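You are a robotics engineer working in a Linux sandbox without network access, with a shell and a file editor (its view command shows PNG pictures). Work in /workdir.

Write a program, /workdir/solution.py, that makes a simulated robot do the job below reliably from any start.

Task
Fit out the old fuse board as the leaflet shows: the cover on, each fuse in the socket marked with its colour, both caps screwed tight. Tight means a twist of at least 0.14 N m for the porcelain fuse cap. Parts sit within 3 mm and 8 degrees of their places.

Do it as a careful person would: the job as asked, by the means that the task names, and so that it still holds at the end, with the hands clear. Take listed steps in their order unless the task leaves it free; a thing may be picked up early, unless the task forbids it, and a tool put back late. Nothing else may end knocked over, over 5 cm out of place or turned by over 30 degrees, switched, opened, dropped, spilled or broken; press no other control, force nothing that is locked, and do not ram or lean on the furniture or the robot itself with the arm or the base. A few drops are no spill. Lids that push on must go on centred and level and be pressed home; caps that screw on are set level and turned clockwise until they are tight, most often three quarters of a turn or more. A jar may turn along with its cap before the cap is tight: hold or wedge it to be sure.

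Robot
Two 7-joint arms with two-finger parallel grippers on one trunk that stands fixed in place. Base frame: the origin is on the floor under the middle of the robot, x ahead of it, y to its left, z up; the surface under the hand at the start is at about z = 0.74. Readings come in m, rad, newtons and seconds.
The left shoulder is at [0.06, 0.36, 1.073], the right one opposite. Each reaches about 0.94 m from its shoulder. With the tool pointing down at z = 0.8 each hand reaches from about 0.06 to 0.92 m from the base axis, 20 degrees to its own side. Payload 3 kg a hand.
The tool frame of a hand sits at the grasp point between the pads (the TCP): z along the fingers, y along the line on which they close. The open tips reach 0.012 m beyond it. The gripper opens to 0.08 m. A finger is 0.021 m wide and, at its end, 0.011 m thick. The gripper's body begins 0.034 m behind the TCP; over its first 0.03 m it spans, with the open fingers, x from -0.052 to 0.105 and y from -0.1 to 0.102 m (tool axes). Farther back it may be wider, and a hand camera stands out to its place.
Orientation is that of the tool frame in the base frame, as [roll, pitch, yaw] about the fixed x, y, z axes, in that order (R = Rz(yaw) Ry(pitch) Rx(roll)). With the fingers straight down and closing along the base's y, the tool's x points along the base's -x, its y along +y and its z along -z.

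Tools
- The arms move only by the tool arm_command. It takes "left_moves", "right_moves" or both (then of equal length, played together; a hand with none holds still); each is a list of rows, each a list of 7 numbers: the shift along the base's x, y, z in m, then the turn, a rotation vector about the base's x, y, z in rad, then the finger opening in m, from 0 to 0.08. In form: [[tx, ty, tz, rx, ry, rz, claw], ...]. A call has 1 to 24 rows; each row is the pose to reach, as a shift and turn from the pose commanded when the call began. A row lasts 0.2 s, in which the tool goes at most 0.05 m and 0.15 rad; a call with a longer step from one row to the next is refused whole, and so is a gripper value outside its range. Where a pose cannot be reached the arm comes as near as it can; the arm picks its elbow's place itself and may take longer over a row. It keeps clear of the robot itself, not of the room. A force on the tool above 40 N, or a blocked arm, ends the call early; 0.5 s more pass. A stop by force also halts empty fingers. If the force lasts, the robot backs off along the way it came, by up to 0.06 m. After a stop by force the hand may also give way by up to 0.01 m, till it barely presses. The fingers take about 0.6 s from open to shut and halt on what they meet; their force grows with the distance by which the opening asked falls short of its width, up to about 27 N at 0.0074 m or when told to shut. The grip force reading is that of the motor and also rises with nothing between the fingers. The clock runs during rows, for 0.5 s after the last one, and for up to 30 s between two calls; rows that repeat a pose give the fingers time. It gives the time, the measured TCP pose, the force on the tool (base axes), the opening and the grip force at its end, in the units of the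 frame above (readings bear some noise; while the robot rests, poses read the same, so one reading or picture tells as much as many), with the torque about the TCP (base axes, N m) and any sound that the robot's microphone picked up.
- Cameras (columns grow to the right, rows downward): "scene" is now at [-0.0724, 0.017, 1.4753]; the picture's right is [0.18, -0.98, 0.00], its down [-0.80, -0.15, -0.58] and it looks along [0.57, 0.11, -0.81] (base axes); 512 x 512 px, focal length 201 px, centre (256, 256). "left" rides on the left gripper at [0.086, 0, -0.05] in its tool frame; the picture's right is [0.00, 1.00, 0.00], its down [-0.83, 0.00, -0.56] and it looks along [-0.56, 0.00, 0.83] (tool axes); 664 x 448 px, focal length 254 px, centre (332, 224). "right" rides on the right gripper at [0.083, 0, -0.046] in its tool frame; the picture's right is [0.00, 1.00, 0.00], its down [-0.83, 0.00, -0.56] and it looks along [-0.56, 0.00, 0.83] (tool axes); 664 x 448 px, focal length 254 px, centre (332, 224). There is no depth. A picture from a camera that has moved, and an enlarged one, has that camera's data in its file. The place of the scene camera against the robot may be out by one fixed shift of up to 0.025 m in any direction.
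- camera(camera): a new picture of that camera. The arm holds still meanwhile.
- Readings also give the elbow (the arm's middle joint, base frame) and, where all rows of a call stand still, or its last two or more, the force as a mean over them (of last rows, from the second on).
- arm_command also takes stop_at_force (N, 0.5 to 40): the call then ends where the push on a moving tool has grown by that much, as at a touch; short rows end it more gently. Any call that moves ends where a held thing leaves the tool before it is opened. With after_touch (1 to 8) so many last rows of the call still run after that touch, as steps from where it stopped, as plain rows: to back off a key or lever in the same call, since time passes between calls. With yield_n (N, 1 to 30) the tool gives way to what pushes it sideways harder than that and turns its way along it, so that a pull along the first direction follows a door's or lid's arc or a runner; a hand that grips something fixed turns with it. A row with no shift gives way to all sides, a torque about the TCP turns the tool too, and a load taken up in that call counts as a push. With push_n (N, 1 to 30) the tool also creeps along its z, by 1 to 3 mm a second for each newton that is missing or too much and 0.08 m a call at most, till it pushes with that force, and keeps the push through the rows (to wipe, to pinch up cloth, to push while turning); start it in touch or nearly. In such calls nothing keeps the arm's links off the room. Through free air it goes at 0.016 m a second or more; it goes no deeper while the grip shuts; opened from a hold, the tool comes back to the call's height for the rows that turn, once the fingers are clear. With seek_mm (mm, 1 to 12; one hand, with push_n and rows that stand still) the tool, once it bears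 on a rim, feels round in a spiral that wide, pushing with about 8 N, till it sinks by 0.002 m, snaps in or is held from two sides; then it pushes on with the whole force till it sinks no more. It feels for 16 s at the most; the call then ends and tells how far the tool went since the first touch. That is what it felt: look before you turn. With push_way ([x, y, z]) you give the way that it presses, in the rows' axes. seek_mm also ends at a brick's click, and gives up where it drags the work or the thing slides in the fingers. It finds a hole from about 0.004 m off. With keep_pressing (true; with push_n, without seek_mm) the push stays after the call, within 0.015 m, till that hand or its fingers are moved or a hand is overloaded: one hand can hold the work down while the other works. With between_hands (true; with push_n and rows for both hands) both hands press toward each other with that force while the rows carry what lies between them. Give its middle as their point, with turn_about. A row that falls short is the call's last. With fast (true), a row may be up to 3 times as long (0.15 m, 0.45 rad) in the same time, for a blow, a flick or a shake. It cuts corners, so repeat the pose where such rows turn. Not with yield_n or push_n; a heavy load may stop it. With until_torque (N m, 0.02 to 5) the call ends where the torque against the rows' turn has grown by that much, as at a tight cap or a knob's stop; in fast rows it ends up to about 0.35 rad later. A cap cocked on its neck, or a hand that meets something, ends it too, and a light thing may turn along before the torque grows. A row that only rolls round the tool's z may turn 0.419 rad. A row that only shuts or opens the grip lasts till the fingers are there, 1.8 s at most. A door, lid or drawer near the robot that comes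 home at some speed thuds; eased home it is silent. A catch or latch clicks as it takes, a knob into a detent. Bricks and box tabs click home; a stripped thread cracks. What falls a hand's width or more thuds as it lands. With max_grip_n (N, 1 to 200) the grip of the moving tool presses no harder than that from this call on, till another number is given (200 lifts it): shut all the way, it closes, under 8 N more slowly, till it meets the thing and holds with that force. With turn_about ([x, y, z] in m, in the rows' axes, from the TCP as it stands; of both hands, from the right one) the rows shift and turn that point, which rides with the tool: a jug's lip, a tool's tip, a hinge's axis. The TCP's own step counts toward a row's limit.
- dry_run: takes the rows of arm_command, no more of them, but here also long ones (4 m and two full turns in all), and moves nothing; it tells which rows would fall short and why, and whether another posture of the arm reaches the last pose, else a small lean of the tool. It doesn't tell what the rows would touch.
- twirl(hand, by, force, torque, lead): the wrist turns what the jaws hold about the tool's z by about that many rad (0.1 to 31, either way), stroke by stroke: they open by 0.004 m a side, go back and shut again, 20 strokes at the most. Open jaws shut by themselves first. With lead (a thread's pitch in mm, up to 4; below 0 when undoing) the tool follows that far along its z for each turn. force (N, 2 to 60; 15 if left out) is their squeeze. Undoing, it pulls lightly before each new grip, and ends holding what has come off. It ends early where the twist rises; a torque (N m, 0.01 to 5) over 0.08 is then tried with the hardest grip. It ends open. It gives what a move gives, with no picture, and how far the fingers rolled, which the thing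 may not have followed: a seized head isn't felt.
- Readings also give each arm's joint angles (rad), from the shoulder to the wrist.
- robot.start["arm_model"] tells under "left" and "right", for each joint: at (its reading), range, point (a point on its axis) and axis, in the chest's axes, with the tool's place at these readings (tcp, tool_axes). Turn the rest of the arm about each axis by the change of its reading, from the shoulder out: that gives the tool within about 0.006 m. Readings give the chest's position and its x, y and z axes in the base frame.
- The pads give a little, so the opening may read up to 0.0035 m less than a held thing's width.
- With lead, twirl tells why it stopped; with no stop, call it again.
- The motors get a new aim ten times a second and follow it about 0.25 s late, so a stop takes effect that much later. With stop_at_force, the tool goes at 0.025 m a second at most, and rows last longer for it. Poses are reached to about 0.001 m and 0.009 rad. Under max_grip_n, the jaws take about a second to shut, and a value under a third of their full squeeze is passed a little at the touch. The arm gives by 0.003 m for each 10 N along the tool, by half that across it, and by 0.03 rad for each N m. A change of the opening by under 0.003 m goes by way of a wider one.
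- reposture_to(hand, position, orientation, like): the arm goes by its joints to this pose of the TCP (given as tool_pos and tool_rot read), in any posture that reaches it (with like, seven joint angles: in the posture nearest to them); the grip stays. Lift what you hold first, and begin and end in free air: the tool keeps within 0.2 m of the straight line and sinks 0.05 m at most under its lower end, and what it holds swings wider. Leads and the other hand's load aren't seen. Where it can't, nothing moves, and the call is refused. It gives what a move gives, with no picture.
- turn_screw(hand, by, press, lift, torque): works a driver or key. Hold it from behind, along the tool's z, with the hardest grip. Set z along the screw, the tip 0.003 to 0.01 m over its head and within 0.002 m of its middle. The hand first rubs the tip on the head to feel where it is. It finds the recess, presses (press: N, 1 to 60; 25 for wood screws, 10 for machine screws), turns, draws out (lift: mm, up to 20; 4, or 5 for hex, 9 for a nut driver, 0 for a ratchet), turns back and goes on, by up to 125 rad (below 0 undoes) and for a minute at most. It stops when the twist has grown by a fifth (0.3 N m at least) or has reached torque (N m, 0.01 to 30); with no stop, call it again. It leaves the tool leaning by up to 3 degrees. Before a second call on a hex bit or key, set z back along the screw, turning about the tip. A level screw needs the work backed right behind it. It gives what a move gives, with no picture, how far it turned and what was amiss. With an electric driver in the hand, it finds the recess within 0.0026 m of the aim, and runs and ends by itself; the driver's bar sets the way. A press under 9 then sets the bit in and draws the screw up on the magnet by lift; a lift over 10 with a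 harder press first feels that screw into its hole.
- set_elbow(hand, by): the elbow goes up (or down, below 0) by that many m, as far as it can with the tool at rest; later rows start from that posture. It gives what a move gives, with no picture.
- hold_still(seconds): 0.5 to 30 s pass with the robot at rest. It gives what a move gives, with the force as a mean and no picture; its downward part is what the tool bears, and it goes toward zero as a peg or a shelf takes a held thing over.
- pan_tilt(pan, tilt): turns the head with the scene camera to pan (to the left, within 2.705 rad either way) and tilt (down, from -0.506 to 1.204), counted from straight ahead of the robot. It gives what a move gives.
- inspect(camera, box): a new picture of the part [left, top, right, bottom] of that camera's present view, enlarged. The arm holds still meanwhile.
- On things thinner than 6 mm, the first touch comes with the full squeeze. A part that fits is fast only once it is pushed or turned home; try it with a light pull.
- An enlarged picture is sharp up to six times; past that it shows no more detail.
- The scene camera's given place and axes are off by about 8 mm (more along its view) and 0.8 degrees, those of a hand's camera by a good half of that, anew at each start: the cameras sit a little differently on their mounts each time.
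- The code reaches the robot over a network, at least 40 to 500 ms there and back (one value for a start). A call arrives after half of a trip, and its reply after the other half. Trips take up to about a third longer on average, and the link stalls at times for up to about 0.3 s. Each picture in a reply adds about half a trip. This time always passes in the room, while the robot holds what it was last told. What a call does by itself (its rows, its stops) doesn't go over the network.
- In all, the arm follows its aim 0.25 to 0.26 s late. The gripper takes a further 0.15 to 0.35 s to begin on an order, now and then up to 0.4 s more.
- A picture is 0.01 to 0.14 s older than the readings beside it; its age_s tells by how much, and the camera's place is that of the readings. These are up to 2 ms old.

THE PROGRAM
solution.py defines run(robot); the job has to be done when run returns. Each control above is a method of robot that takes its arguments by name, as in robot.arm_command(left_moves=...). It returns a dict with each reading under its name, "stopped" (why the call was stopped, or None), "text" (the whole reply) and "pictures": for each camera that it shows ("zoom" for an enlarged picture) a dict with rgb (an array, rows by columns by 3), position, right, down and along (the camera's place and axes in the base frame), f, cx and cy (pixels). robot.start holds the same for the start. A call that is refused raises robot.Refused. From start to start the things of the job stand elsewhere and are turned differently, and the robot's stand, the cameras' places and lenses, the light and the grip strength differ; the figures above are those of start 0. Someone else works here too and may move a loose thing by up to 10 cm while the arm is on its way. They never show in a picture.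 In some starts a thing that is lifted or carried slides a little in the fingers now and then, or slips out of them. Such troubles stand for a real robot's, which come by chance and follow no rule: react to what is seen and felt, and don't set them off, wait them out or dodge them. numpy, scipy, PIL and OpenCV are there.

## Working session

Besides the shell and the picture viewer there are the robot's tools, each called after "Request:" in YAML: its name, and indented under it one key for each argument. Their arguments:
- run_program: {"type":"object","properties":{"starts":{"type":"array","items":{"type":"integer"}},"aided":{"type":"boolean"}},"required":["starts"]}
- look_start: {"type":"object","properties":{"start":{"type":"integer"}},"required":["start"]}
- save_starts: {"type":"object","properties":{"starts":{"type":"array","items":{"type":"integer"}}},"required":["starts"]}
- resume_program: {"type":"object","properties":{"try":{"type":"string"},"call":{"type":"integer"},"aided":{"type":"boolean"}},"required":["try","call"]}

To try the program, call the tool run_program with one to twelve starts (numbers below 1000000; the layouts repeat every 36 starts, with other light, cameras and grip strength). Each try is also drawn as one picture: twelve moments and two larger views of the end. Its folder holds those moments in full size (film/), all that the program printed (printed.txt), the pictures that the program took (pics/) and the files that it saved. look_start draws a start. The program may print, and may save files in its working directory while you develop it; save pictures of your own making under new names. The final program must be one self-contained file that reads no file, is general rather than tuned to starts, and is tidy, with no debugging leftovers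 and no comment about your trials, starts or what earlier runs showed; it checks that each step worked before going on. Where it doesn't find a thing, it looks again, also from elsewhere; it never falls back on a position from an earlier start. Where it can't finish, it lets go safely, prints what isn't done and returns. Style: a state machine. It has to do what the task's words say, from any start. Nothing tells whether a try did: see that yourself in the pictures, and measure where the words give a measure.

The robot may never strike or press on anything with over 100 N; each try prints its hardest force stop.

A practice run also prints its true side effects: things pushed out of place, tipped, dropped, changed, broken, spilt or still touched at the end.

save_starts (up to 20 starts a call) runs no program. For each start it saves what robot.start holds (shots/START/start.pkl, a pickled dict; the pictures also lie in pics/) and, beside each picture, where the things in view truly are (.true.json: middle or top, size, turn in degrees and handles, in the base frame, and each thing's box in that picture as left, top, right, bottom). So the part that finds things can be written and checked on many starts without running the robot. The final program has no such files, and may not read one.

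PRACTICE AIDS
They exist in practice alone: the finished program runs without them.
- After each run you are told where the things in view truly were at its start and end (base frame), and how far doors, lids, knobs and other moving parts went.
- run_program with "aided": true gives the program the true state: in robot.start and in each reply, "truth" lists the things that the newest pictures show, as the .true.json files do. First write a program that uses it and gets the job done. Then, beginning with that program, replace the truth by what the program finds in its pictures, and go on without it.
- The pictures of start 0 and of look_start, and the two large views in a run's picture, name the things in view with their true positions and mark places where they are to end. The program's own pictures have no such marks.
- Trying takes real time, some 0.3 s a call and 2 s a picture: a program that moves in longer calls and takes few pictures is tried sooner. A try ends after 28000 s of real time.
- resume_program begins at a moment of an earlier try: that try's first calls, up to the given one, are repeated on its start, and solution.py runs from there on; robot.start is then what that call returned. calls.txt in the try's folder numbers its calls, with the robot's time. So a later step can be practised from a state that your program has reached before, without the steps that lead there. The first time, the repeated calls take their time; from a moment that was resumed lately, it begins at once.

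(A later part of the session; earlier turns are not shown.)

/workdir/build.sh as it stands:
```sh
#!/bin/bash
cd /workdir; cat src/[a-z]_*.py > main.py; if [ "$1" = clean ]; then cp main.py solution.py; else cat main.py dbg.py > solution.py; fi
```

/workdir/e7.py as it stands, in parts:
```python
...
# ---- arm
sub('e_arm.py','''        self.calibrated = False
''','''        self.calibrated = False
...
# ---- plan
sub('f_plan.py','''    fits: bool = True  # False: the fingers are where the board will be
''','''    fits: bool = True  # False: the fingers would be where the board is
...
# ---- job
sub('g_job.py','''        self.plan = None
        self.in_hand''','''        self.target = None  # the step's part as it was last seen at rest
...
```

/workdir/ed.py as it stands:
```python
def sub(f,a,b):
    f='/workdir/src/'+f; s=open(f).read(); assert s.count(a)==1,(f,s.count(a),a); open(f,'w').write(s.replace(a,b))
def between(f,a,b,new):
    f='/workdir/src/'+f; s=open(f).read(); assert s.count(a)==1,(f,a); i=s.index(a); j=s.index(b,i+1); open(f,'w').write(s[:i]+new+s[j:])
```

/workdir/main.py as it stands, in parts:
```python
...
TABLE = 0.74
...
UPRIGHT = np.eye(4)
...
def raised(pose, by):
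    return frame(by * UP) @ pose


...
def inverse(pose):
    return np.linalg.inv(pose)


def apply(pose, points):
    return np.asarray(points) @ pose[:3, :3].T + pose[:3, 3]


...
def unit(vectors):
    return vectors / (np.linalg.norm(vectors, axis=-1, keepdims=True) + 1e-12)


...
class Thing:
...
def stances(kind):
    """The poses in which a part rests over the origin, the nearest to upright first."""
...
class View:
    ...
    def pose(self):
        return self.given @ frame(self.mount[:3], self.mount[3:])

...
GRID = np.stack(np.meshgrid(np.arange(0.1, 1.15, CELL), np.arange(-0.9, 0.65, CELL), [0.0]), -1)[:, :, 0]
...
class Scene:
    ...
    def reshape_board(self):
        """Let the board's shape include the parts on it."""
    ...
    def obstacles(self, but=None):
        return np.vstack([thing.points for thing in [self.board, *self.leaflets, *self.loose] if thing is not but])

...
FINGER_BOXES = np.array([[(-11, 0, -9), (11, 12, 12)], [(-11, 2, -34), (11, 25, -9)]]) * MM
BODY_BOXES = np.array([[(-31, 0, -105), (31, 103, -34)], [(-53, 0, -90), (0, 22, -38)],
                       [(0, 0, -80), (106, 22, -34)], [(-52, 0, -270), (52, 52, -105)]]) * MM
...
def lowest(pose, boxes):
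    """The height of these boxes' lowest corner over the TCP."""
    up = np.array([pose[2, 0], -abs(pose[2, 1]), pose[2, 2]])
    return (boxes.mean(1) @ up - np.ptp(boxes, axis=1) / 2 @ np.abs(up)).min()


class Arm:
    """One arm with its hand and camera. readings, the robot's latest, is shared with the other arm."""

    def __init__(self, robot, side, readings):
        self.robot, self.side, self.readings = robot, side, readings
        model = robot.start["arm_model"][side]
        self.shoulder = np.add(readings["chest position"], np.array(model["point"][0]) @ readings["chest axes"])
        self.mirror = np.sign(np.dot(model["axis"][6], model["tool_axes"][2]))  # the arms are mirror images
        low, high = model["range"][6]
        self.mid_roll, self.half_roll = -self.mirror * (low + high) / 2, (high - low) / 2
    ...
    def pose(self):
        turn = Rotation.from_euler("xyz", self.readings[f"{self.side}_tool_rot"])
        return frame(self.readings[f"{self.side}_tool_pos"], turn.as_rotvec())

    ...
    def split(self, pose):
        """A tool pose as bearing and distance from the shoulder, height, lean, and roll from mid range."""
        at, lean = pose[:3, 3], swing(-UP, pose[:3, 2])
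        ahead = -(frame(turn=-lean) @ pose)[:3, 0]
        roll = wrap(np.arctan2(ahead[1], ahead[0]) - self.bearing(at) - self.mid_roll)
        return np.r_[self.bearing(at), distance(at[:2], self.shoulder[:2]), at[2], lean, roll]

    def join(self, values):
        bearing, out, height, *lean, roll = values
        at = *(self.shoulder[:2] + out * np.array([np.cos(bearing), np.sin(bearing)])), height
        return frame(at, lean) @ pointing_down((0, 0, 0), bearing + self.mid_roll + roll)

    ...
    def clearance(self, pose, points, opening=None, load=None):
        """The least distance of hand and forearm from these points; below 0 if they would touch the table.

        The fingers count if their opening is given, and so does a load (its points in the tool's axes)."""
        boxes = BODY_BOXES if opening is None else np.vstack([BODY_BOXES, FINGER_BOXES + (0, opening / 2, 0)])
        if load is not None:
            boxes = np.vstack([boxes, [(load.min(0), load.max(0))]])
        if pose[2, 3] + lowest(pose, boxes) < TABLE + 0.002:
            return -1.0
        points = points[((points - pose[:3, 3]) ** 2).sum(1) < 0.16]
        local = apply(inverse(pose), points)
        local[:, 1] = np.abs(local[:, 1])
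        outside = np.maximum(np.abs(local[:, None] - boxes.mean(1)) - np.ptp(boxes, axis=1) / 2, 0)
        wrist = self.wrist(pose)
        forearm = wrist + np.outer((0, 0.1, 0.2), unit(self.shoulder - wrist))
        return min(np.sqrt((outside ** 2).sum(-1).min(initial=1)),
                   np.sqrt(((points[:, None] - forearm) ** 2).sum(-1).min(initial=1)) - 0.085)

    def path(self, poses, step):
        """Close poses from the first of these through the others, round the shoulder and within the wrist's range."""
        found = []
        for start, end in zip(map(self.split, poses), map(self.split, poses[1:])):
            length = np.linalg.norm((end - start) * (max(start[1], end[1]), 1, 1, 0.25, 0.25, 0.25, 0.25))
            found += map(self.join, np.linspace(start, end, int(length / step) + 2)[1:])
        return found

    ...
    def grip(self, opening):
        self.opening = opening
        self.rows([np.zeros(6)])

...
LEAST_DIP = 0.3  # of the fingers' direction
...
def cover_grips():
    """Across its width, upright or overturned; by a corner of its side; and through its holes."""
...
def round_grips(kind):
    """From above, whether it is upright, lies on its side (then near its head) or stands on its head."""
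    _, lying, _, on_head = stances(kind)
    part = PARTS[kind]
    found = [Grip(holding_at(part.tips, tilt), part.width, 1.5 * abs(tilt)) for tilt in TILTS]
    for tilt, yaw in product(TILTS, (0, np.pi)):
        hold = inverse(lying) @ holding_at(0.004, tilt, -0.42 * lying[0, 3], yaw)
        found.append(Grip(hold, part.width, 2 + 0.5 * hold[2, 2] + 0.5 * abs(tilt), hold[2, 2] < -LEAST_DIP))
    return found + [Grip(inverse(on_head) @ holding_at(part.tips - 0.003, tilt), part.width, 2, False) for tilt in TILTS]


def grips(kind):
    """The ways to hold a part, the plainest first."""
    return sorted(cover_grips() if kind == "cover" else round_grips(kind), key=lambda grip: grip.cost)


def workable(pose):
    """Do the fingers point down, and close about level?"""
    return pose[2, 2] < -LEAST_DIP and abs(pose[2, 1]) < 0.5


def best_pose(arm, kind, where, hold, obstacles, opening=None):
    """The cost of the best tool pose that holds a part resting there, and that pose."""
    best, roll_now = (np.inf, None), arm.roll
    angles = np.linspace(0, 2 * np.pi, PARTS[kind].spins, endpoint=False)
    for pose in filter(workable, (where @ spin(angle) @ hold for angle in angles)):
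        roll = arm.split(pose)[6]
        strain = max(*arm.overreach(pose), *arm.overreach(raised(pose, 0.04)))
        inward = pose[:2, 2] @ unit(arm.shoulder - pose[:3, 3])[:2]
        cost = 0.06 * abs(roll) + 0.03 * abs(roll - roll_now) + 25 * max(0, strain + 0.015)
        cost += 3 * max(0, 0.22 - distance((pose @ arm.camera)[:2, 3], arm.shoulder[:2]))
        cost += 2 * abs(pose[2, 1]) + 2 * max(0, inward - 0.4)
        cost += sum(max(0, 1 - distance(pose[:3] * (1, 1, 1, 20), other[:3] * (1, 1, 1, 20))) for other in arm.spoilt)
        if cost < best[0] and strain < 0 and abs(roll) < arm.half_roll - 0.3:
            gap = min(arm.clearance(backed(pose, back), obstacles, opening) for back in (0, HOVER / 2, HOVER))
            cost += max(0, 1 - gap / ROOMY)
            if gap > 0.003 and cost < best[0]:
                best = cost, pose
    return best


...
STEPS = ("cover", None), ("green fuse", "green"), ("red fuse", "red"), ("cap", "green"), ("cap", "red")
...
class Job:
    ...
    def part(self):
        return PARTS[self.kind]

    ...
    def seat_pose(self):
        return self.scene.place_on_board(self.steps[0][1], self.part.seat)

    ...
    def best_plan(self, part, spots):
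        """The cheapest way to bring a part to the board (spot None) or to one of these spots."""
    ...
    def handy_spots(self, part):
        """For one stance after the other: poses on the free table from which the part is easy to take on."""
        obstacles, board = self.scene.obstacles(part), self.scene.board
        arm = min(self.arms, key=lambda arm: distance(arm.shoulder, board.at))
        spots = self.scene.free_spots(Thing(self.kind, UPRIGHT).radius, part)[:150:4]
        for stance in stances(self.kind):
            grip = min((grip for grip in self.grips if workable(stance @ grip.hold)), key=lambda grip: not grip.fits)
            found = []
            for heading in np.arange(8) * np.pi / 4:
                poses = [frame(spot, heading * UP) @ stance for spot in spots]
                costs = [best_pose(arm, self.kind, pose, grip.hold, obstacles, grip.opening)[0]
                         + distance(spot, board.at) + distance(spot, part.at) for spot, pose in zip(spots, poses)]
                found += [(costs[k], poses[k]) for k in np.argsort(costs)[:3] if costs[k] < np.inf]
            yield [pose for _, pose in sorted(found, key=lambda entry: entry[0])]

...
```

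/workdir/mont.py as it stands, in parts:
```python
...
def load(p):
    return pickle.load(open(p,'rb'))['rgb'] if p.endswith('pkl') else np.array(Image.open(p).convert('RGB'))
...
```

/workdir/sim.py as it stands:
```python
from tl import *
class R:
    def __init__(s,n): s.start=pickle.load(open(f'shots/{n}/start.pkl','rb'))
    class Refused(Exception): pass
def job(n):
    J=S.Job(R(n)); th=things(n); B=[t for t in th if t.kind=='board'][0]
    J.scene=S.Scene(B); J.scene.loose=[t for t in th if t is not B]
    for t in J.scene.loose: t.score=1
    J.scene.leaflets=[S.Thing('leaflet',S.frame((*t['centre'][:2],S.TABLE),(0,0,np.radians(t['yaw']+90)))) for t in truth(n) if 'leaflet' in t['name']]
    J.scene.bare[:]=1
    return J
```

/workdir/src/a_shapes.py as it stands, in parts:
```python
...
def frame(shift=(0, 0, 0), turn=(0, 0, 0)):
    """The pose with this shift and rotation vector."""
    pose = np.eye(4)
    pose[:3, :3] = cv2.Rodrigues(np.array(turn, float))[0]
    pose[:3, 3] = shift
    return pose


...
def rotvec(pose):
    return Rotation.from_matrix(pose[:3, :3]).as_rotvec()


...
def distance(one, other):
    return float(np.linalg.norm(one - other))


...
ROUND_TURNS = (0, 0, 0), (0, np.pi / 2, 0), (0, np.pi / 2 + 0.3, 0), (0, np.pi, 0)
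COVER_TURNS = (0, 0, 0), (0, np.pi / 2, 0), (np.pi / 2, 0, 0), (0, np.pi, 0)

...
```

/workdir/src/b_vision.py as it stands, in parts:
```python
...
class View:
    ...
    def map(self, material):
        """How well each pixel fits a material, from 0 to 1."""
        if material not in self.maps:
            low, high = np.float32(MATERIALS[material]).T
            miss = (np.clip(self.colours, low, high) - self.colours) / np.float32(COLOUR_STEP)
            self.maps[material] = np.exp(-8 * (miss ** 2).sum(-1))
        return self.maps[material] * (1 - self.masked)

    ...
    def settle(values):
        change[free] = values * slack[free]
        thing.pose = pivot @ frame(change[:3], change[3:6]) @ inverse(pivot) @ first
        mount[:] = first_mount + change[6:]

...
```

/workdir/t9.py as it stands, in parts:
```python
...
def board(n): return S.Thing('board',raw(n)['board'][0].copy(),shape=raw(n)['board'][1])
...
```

```bash
cd /workdir && cat > e8.py <<'E'
from ed import *
sub('e_arm.py','''class Arm:
''','''def least_gap(pose, boxes, points):
    """The least distance of these points from the boxes of a hand in this pose."""
    local = apply(inverse(pose), points)
    local[:, 1] = np.abs(local[:, 1])
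    outside = np.maximum(np.abs(local[:, None] - boxes.mean(1)) - np.ptp(boxes, axis=1) / 2, 0)
    return np.sqrt((outside ** 2).sum(-1).min(initial=1))


class Arm:
''')
between('e_arm.py','''        """The least distance of hand and forearm''','    def path(','''        """The least distance of hand and forearm from these points, and of the hand's body from the table.

        The fingers count if their opening is given, and so does a load (its points in the tool's axes)."""
        boxes = BODY_BOXES if opening is None else np.vstack([BODY_BOXES, FINGER_BOXES + (0, opening / 2, 0)])
        if load is not None:
            boxes = np.vstack([boxes, [(load.min(0), load.max(0))]])
        if pose[2, 3] + lowest(pose, boxes) < TABLE + 0.002:
            return -1.0
        points = points[((points - pose[:3, 3]) ** 2).sum(1) < 0.16]
        wrist = self.wrist(pose)
        forearm = wrist + np.outer((0, 0.1, 0.2), unit(self.shoulder - wrist))
        return min(least_gap(pose, boxes, points), pose[2, 3] + lowest(pose, BODY_BOXES) - TABLE + 0.001,
                   np.sqrt(((points[:, None] - forearm) ** 2).sum(-1).min(initial=1)) - 0.085)

''')
sub('f_plan.py','''-0.42 * lying[0, 3], yaw)''','''lying[0, 3] + part.tips + 0.014, yaw)''')
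between('f_plan.py','def grips(kind):','def best_pose','''def grips(kind):
    """The ways to hold a part that keep the palm off it, the plainest first."""
    found = cover_grips() if kind == "cover" else round_grips(kind)
    points = Thing(kind, UPRIGHT).points
    return sorted((grip for grip in found if least_gap(grip.hold, BODY_BOXES, points) > 0.001), key=lambda grip: grip.cost)


def workable(pose):
    """Do the fingers point down and close about level, with the hand over the table?"""
    return (pose[2, 2] < -LEAST_DIP and abs(pose[2, 1]) < 0.5
            and pose[2, 3] + lowest(pose, np.vstack([BODY_BOXES, FINGER_BOXES])) > TABLE + 0.002)


''')
sub('f_plan.py','''        cost += 2 * abs(pose[2, 1]) + 2 * max(0, inward - 0.4)
''','''        cost += 2 * abs(pose[2, 1]) + 2 * max(0, inward - 0.4) + 3 * max(0, pose[2, 2] + 0.6)
''')
sub('g_job.py','''            grip = min((grip for grip in self.grips if workable(stance @ grip.hold)), key=lambda grip: not grip.fits)
''','''            grip = min((grip for grip in self.grips if workable(raised(stance @ grip.hold, TABLE))),
                       key=lambda grip: (not grip.fits, round((stance @ grip.hold)[2, 2], 2)))
''')
E
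python3 e8.py; ./build.sh && python3 -c "
import main as S, numpy as np
np.set_printoptions(precision=3,suppress=True)
for k in ('cap','red fuse','cover'):
    print(k,len(S.grips(k)))
    for g in (S.cover_grips() if k=='cover' else S.round_grips(k)):
        if S.least_gap(g.hold,S.BODY_BOXES,S.Thing(k,S.UPRIGHT).points)<=0.001 and g.hold[2,2]<0: print('   drop',round(g.cost,2),g.width,g.hold[:3,3],g.hold[:3,2])
    for st in S.stances(k):
        g=min((g for g in S.grips(k) if S.workable(S.raised(st@g.hold,S.TABLE))),key=lambda g:(not g.fits,round((st@g.hold)[2,2],2))); p=st@g.hold
        print('  onward',g.cost,g.fits,p[:3,3],p[:3,2],'low',p[2,3]+S.lowest(p,S.BODY_BOXES),p[2,3]+S.lowest(p,S.FINGER_BOXES))
"; cat t11.py
```

```text
cap 44
  onward 0.0 True [0.    0.    0.019] [ 0.  0. -1.] low 0.05299999999999999 0.007000000000000001
  onward 2.0052908288456748 True [0.005 0.    0.019] [-0.389  0.    -0.921] low 0.03369747932318095 0.004
  onward 2.0052908288456748 True [0.005 0.    0.021] [-0.644  0.    -0.765] low 0.01560957238641536 0.004424605886173952
  onward 2 False [-0.     0.     0.016] [ 0.  0. -1.] low 0.04999999999999999 0.003999999999999998
red fuse 44
  onward 0.0 True [0.    0.    0.036] [ 0.  0. -1.] low 0.06999999999999999 0.024
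  onward 2.0052908288456748 True [0.01  0.    0.019] [-0.389  0.    -0.921] low 0.03369747932318095 0.004
  onward 2.0052908288456748 True [0.012 0.    0.021] [-0.644  0.    -0.765] low 0.015620909603291343 0.004435943103049934
  onward 2 False [0.    0.    0.033] [ 0.  0. -1.] low 0.06699999999999999 0.020999999999999998
cover 138
   drop 0.7 0.054 [0.025 0.    0.026] [ 0.296  0.    -0.955]
   drop 0.9 0.054 [0.045 0.    0.026] [ 0.296  0.    -0.955]
   drop 0.85 0.054 [0.025 0.    0.028] [ 0.389  0.    -0.921]
   drop 1.05 0.054 [0.045 0.    0.028] [ 0.389  0.    -0.921]
   drop 0.75 0.054 [0.   0.   0.03] [ 0.479  0.    -0.878]
   drop 1.0 0.054 [0.025 0.    0.03 ] [ 0.479  0.    -0.878]
   drop 1.2 0.054 [0.045 0.    0.03 ] [ 0.479  0.    -0.878]
   drop 1.15 0.054 [-0.025  0.     0.032] [-0.565  0.    -0.825]
   drop 1.35 0.054 [-0.045  0.     0.032] [-0.565  0.    -0.825]
   drop 1.12 0.054 [0.    0.    0.035] [-0.682  0.    -0.732]
   drop 1.38 0.054 [-0.025  0.     0.035] [-0.682  0.    -0.732]
   drop 1.57 0.054 [-0.045  0.     0.035] [-0.682  0.    -0.732]
  onward 0.0 True [0.    0.    0.019] [ 0.  0. -1.] low 0.05299999999999999 0.007000000000000001
  onward 1.0 True [0.012 0.    0.086] [-0.878  0.    -0.479] low 0.05770629468676998 0.07059348535595547
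  onward 2 False [ 0.054 -0.     0.046] [-0.479  0.    -0.878] low 0.05374325547314212 0.03
  onward 2.0 False [-0.     0.     0.019] [ 0.  0. -1.] low 0.05299999999999999 0.007000000000000001
from sim import *
import sys
for n in map(int,sys.argv[1:]) if sys.argv[1:] else range(36):
    J=job(n); out=[]
    for k in ('cover','green fuse','red fuse','cap'):
        J.steps=[s for s in S.STEPS if s[0]==k]; J.grips=S.grips(k)
        for c in [t for t in J.scene.loose if t.kind==k]:
            t0=time.time(); p=J.best_plan(c,[None])
            if not p and (sp:=J.handy_spots(c)): p=J.best_plan(c,sp[:6])
            dt=time.time()-t0
            if not p: out.append(k+' NONE'); continue
            if p.cost>0.7 or dt>3: out.append('%s %.2f %s g%.2f w%.0f roll%.1f %s %.0fs'%(k,p.cost,p.arm.side[0],p.grip.cost,p.grip.width*1000,p.arm.split(p.pick)[6],'' if p.spot is None else np.round(p.spot[:2,3],2),dt))
    if out: print(n,' | '.join(out),flush=True)
```

```bash
cd /workdir && sed -i 's/^COVER_TURNS = (0, 0, 0), (0, np.pi \/ 2, 0)/COVER_TURNS = (0, 0, 0), (0, -np.pi \/ 2, 0)/' src/a_shapes.py && ./build.sh && cat > t11.py <<'E'
from sim import *
import sys
from itertools import chain
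def plan(J,c):
    plans=(J.best_plan(c,spots) for spots in chain([[None]],J.handy_spots(c)) if spots)
    return next(filter(None,plans),None)
def tilt(p): return np.sign(p[2,0])*np.arccos(-p[2,2])
def seq(J,c):
    out=[]
    for i in range(4):
        t0=time.time(); J.scene.settle(c); p=plan(J,c)
        if not p: out.append('NONE'); break
        out.append('%.1f%s w%.0f t%.2f r%.1f %.0fs'%(p.cost,p.arm.side[0],p.grip.width*1000,tilt(p.pick),p.arm.split(p.pick)[6],time.time()-t0))
        J.scene.loose.remove(c)
        if p.spot is None: return p.cost,out
        out[-1]+=' -> %.2f %s'%(p.spot[2,2],np.round(p.spot[:2,3],2))
        c=S.Thing(c.kind,p.spot,1)
        if -0.5<c.pose[2,2]<-0.1:
            st=S.stances(c.kind); c.pose=c.pose@S.inverse(st[2])@st[1]
    return 99,out
def bare(J,n):
    L=[l for l in J.scene.leaflets if S.distance(l.at,J.scene.board.at)<0.45]
    stand=[t for t in J.scene.loose if t.kind=='stand']
    if stand:
        a=np.round(S.rotvec(stand[0].pose)[2]/(np.pi/4))*np.pi/4; nrm=np.array([-np.sin(a),np.cos(a)]); nrm*=np.sign(nrm[0]); d=(S.GRID[...,:2]-stand[0].at[:2])@nrm; side=(S.GRID[...,:2]-stand[0].at[:2])@np.array([-nrm[1],nrm[0]])
        J.scene.bare[:]=np.where((d>-0.1)&(d<0.5)&(side<0.15),1,-1)
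if __name__=='__main__':
  for n in map(int,sys.argv[1:]) if sys.argv[1:] else range(36):
    J=job(n); bare(J,n); out=[]; loose=list(J.scene.loose)
    for k in ('cover','green fuse','red fuse','cap'):
        J.steps=[s for s in S.STEPS if s[0]==k]; J.grips=S.grips(k)
        for c in [t for t in loose if t.kind==k]:
            cost,o=seq(J,c)
            if cost>0.9 or len(o)>1: out.append(k+' '+' ; '.join(o))
    if out: print(n,' | '.join(out),flush=True)
E
cat > t18.py <<'E'
from t11 import *
rng=np.random.default_rng(int(sys.argv[1])); bad=0
for it in range(int(sys.argv[2])):
    n=rng.integers(36); J=job(n); bare(J,n); si=rng.integers(5); J.steps=list(S.STEPS[si:]); k=J.kind; J.grips=S.grips(k)
    for kk,lab in S.STEPS[:si]:
        J.scene.fitted[lab]=kk; J.scene.loose.remove([t for t in J.scene.loose if t.kind==kk][0])
    J.scene.reshape_board()
    own=[t for t in J.scene.loose if t.kind==k]
    if not own: continue
    own=own[0]; J.scene.loose.remove(own)
    sti=rng.choice([1,2,3] if k=='cover' else [1,3] if k=='cap' else [1]); st=S.stances(k)[sti]
    for _ in range(100):
        at=own.at+(J.seat_pose[:3,3]-own.at)*rng.uniform(0,1)+rng.normal(0,0.04,3); at[2]=S.TABLE
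        c=S.Thing(k,S.frame(at,(0,0,rng.uniform(0,6.3)))@st,1)
        loc=S.apply(S.inverse(J.scene.board.pose),c.middle); on=abs(loc[0])<0.095 and abs(loc[1])<0.06
        if on: c.pose=S.raised(c.pose,0.021)
        ob=J.scene.obstacles(); ob=ob[ob[:,2]>0.765] if on else ob
        gap=S.cKDTree(ob[:,:2]).query(c.points[:,:2])[0].min()
        if gap>0.004: break
    cost,o=seq(J,c); bad+=cost>50
    print(n,k,'stance',sti,'slab' if on else 'table','gap %.0f'%(gap*1000),np.round(at[:2],2),' ; '.join(o),flush=True)
print('bad',bad)
E
(python3 t11.py > t11.out 2>&1 &); python3 t18.py 0 30; sleep 20; cat t11.out
```

```text
30 cap stance 3 table gap 50 [0.69 0.03] 4.5l w34 t-0.40 r-1.5 55s -> -0.30 [0.53 0.14] ; 3.0r w34 t0.75 r0.7 1s
9 cap stance 3 table gap 29 [ 0.67 -0.22] 3.5r w34 t-0.40 r-0.1 29s -> -0.30 [ 0.7  -0.31] ; 3.2r w34 t0.75 r-2.4 0s
19 cover stance 3 table gap 6 [ 0.84 -0.26] 4.5r w54 t0.60 r1.7 3s -> 0.00 [0.54 0.16] ; 1.9r w54 t1.07 r-2.4 0s
26 red fuse stance 1 table gap 54 [0.45 0.14] 3.2r w22 t0.75 r0.7 0s
1 red fuse stance 1 table gap 5 [0.55 0.09] 2.9r w22 t-0.00 r1.5 24s -> 0.00 [ 0.71 -0.32] ; 2.1r w22 t-0.00 r-0.1 20s -> 0.00 [ 0.71 -0.32] ; 2.1r w22 t-0.00 r-0.1 17s -> 0.00 [ 0.71 -0.32] ; 2.1r w22 t-0.00 r-0.1 18s -> 0.00 [ 0.71 -0.32]
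35 cap stance 3 slab gap 8 [ 0.7  -0.13] 3.6r w34 t-0.50 r1.0 32s -> -0.30 [ 0.76 -0.25] ; 2.9r w34 t0.75 r-2.5 0s
18 green fuse stance 1 table gap 35 [0.75 0.03] 2.8r w22 t0.20 r2.4 17s -> 0.00 [ 0.67 -0.21] ; 3.2r w22 t0.75 r-2.5 0s
13 cap stance 1 table gap 35 [ 0.75 -0.24] 2.2r w34 t-0.00 r-1.6 15s -> 0.00 [0.68 0.13] ; 3.7l w34 t0.75 r-1.2 0s
28 cap stance 1 table gap 36 [ 0.76 -0.26] 2.8r w34 t-0.00 r0.3 24s -> 0.00 [ 0.72 -0.37] ; 3.2r w34 t0.60 r-0.0 0s
27 cap stance 1 table gap 27 [0.7  0.09] NONE
13 cover stance 2 table gap 44 [ 0.87 -0.26] 3.0r w36 t0.75 r2.0 2s -> 0.00 [0.76 0.14] ; 1.9r w54 t-0.82 r0.2 2s -> 1.00 [0.58 0.18] ; 0.7r w54 t-0.00 r-2.4 1s
30 cap stance 1 table gap 56 [0.75 0.04] 2.7l w34 t-0.00 r2.2 45s -> 0.00 [0.51 0.16] ; 3.1r w34 t0.75 r-2.4 1s
17 red fuse stance 1 table gap 91 [0.56 0.07] 3.7r w22 t-0.40 r-0.1 0s
35 green fuse stance 1 slab gap 14 [ 0.7  -0.06] NONE
0 cap stance 1 table gap 98 [0.68 0.17] 4.3l w34 t-0.40 r-0.4 0s
9 green fuse stance 1 slab gap 9 [ 0.66 -0.1 ] NONE
29 cap stance 3 slab gap 12 [ 0.64 -0.13] 3.5r w34 t-0.50 r-0.1 39s -> -0.30 [0.63 0.1 ] ; 3.0r w34 t0.75 r-2.2 1s
Still running in the background as job /tmp/bash_jobs.1000/fb89390be5b2 (pid 7510).
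```

```bash
cd /workdir && kill -- -$(cat /tmp/bash_jobs.1000/fb89390be5b2/pid); pkill -f t11.py; cat t11.out; cat > t19.py <<'E'
from t11 import *
for n in range(36):
    J=job(n); row=[]
    for si in (1,2,3,4):
        J.steps=list(S.STEPS[si:]); k=J.kind
        kk,lab=S.STEPS[si-1]; J.scene.fitted[lab]=kk; J.scene.reshape_board(); J.scene.loose=[t for t in J.scene.loose if t.kind!=kk or kk=='cap']
        ob=J.scene.obstacles(); c=[]
        for g in S.grips(k):
            if g.fits and g.cost>1.9: c.append((tilt(g.hold),min(S.best_pose(a,k,J.seat_pose,g.hold,ob)[0] for a in J.arms)))
        row.append(' '.join('%.1f'%x for t,x in sorted(c)))
        if n==0: print(np.round(sorted(t for t,x in c),2))
    print(n,np.round(J.scene.board.at[:2],2),' | '.join(row),flush=True)
E
OMP_NUM_THREADS=1 OPENBLAS_NUM_THREADS=1 python3 t19.py
```

```text
4 cap 1.4r w34 t0.50 r2.1 0s
5 cover 1.4r w54 t-0.30 r-0.1 0s
6 cap 1.1r w34 t0.50 r2.2 1s
7 cap 1.4r w34 t0.60 r2.4 0s
9 cover 1.5r w22 t-0.30 r-0.9 3s -> 1.00 [ 0.79 -0.36] ; 0.8r w54 t-0.00 r-1.6 1s
10 red fuse 1.2r w22 t-0.40 r2.1 1s
15 cover 2.1r w54 t-0.50 r-0.2 0s
18 cover 2.7r w22 t0.80 r2.3 1s -> 1.00 [ 0.76 -0.27] ; 0.7r w54 t-0.00 r-0.9 1s
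19 cover 2.3r w54 t-0.50 r0.4 0s
20 cover 2.2r w11 t-0.40 r-0.4 2s -> 1.00 [ 0.82 -0.21] ; 0.8r w54 t-0.00 r-1.8 1s | cap 1.0l w34 t-0.00 r1.8 3s
21 cap 1.5r w34 t0.40 r2.1 1s
24 cover 1.0r w54 t-0.00 r-1.9 1s
25 cover 1.2r w54 t-0.00 r0.4 1s
27 cover 1.3r w54 t-0.30 r0.2 0s
28 cover 1.5r w54 t-0.20 r0.2 0s
29 cover 0.9r w54 t-0.00 r0.0 0s
30 cover 1.1r w54 t-0.00 r-0.5 0s
33 cover 0.9r w54 t-0.00 r-0.5 0s
34 cap 2.1r w34 t0.75 r2.1 0s
35 cover 1.0r w54 t-0.00 r-0.5 1s
[-1.17 -1.07 -0.97 -0.82  1.07  1.17]
[-1.17 -1.07 -0.97 -0.82  1.07  1.17]
[-1.17 -1.07 -0.97 -0.82  1.07  1.17]
[-1.17 -1.07 -0.97 -0.82  1.07  1.17]
0 [ 0.6  -0.04] inf inf inf 0.5 0.6 0.9 | inf inf inf 0.5 0.8 1.1 | inf inf 0.9 0.2 0.7 1.0 | inf inf 0.9 0.2 0.8 1.1
1 [ 0.64 -0.02] inf inf inf 0.5 0.8 1.2 | inf inf inf 0.5 0.8 1.3 | inf inf 0.9 0.2 0.7 1.1 | inf inf 0.9 0.3 0.8 1.1
2 [ 0.34 -0.45] inf inf inf 0.5 0.7 1.1 | inf inf inf 0.6 0.9 1.3 | inf inf 0.9 0.3 0.8 1.2 | inf inf 1.1 0.4 0.9 1.4
3 [ 0.57 -0.16] inf inf inf 0.5 0.9 1.4 | inf inf inf 0.5 0.5 1.0 | inf inf 0.9 0.2 1.0 1.4 | inf inf 0.9 0.3 0.8 1.0
4 [ 0.68 -0.05] inf inf inf 0.5 0.5 0.8 | inf inf inf 0.5 0.9 1.4 | inf inf 0.9 0.3 0.6 1.0 | inf inf 0.9 0.2 0.9 1.2
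5 [ 0.65 -0.14] inf inf inf 0.5 0.7 1.1 | inf inf inf 0.5 1.0 1.4 | inf inf 0.9 0.2 0.8 1.2 | inf inf inf 0.5 1.1 1.5
6 [ 0.71 -0.11] inf inf inf 0.5 0.8 1.2 | inf inf inf 0.5 0.8 1.3 | inf inf 0.9 0.2 0.7 1.1 | inf inf 1.0 0.3 0.8 1.2
7 [ 0.72 -0.12] inf inf inf 0.5 0.8 1.3 | inf inf inf 0.5 0.8 1.3 | inf inf inf 0.5 0.7 1.1 | inf inf 0.9 0.2 0.9 1.1
8 [ 0.46 -0.17] inf inf inf 0.5 0.6 0.9 | inf inf inf 0.5 0.6 0.9 | inf inf 0.9 0.2 0.7 1.1 | inf inf 0.9 0.3 0.7 1.1
9 [ 0.72 -0.12] inf inf inf 0.5 0.8 1.3 | inf inf inf 0.6 1.0 1.6 | inf inf 0.9 0.3 0.8 1.2 | inf inf inf 0.5 1.1 1.6
10 [ 0.44 -0.63] inf inf inf 0.5 0.8 1.3 | inf inf inf 0.5 0.9 1.3 | inf inf 1.1 0.4 0.7 1.1 | inf inf 1.0 0.3 0.8 1.3
11 [ 0.45 -0.16] inf inf inf 0.5 0.8 1.3 | inf inf inf 0.5 0.8 1.3 | inf inf 0.9 0.2 0.7 1.1 | inf inf 0.9 0.2 0.8 1.1
12 [ 0.52 -0.08] inf inf inf 0.5 0.7 1.2 | inf inf inf 0.5 0.7 1.2 | inf inf 0.9 0.3 0.6 1.0 | inf inf 0.9 0.2 0.7 1.0
13 [ 0.73 -0.08] inf inf inf 0.5 0.8 1.3 | inf inf inf 0.5 0.8 1.3 | inf inf inf 0.5 0.7 1.1 | inf inf 0.9 0.2 0.8 1.1
14 [ 0.37 -0.11] inf inf inf 0.5 0.7 1.2 | inf inf inf 0.5 0.8 1.3 | inf inf 0.9 0.2 0.7 1.1 | inf inf 0.9 0.3 0.8 1.1
15 [ 0.66 -0.05] inf inf inf 0.5 0.6 1.0 | inf inf inf 0.5 0.6 1.0 | inf inf 0.9 0.2 0.7 1.1 | inf inf 0.9 0.2 0.8 1.1
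16 [ 0.44 -0.48] inf inf inf 0.5 0.9 1.3 | inf inf inf 0.5 0.8 1.3 | inf inf 1.0 0.4 0.7 1.1 | inf inf 1.3 0.4 0.8 1.2
17 [ 0.54 -0.18] inf inf inf 0.5 0.5 0.9 | inf inf inf 0.5 0.5 0.9 | inf inf 0.9 0.2 0.6 1.0 | inf inf 0.9 0.2 0.8 1.1
18 [ 0.69 -0.07] inf inf inf 0.5 0.8 1.3 | inf inf inf 0.5 1.0 1.4 | inf inf inf 0.3 0.6 1.0 | inf inf 1.0 0.4 1.0 1.5
19 [ 0.73 -0.15] inf inf inf 0.6 0.6 1.0 | inf inf inf 0.5 0.6 1.0 | inf inf 0.9 0.3 0.6 1.0 | inf inf 0.9 0.2 0.8 1.0
20 [ 0.65 -0.02] inf inf inf 0.5 1.0 1.4 | inf inf inf 0.5 0.5 1.0 | inf inf 0.9 0.2 1.1 1.6 | inf inf 0.9 0.2 0.7 1.0
21 [ 0.66 -0.04] inf inf inf 0.5 0.5 0.9 | inf inf inf 0.5 0.5 0.9 | inf inf 0.9 0.2 0.6 1.0 | inf inf 0.9 0.2 0.8 1.1
22 [ 0.64 -0.05] inf inf inf 0.5 0.5 0.9 | inf inf inf 0.5 0.5 0.9 | inf inf 0.9 0.2 0.6 1.0 | inf inf 0.9 0.2 0.7 1.1
23 [ 0.46 -0.02] inf inf inf 0.5 0.8 1.3 | inf inf inf 0.5 0.7 1.2 | inf inf 0.9 0.2 0.7 1.1 | inf inf 0.9 0.3 0.8 1.2
24 [ 0.7  -0.02] inf inf inf 0.5 0.6 1.0 | inf inf inf 0.5 0.6 1.0 | inf inf 0.9 0.3 0.7 1.1 | inf inf 0.9 0.2 0.8 1.0
25 [ 0.55 -0.16] inf inf inf 0.5 0.7 1.2 | inf inf inf 0.5 0.8 1.3 | inf inf 0.9 0.2 0.7 1.1 | inf inf 0.9 0.3 0.8 1.1
26 [ 0.58 -0.06] inf inf inf 0.5 0.8 1.2 | inf inf inf 0.5 0.8 1.2 | inf inf 1.0 0.4 0.6 1.0 | inf inf 1.0 0.3 0.8 1.0
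27 [ 0.64 -0.06] inf inf inf 0.5 0.7 1.2 | inf inf inf 0.5 0.8 1.3 | inf inf 0.9 0.2 0.7 1.1 | inf inf 1.0 0.3 0.8 1.1
28 [ 0.74 -0.12] inf inf inf 0.5 0.8 1.2 | inf inf inf 0.5 0.7 1.2 | inf inf 0.9 0.2 0.7 1.0 | inf inf 0.9 0.2 0.8 1.1
29 [ 0.68 -0.12] inf inf inf 0.5 0.8 1.3 | inf inf inf 0.6 0.9 1.3 | inf inf 0.9 0.3 0.7 1.0 | inf inf 1.0 0.3 1.0 1.4
30 [ 0.61 -0.07] inf inf inf 0.5 0.8 1.3 | inf inf inf 0.5 0.8 1.3 | inf inf 1.0 0.2 0.6 1.0 | inf inf 1.0 0.3 0.8 1.1
31 [ 0.78 -0.13] inf inf inf 0.6 0.8 1.3 | inf inf inf 0.5 0.8 1.3 | inf inf inf 0.6 0.6 1.0 | inf inf 0.9 0.2 0.8 1.1
32 [ 0.62 -0.1 ] inf inf inf 0.5 0.8 1.2 | inf inf inf 0.5 0.8 1.3 | inf inf 0.9 0.2 0.7 1.1 | inf inf 0.9 0.3 0.8 1.1
33 [ 0.74 -0.13] inf inf inf 0.5 1.0 1.4 | inf inf inf 0.5 0.8 1.3 | inf inf 0.9 0.2 1.1 1.6 | inf inf 0.9 0.2 0.8 1.2
34 [ 0.67 -0.09] inf inf inf 0.5 0.8 1.3 | inf inf inf 0.5 0.5 0.9 | inf inf 0.9 0.2 0.6 1.0 | inf inf 0.9 0.2 0.8 1.1
35 [ 0.64 -0.06] inf inf inf 0.5 0.8 1.4 | inf inf inf 0.5 0.8 1.1 | inf inf 0.9 0.2 0.6 1.1 | inf inf 0.9 0.2 0.8 1.1
```

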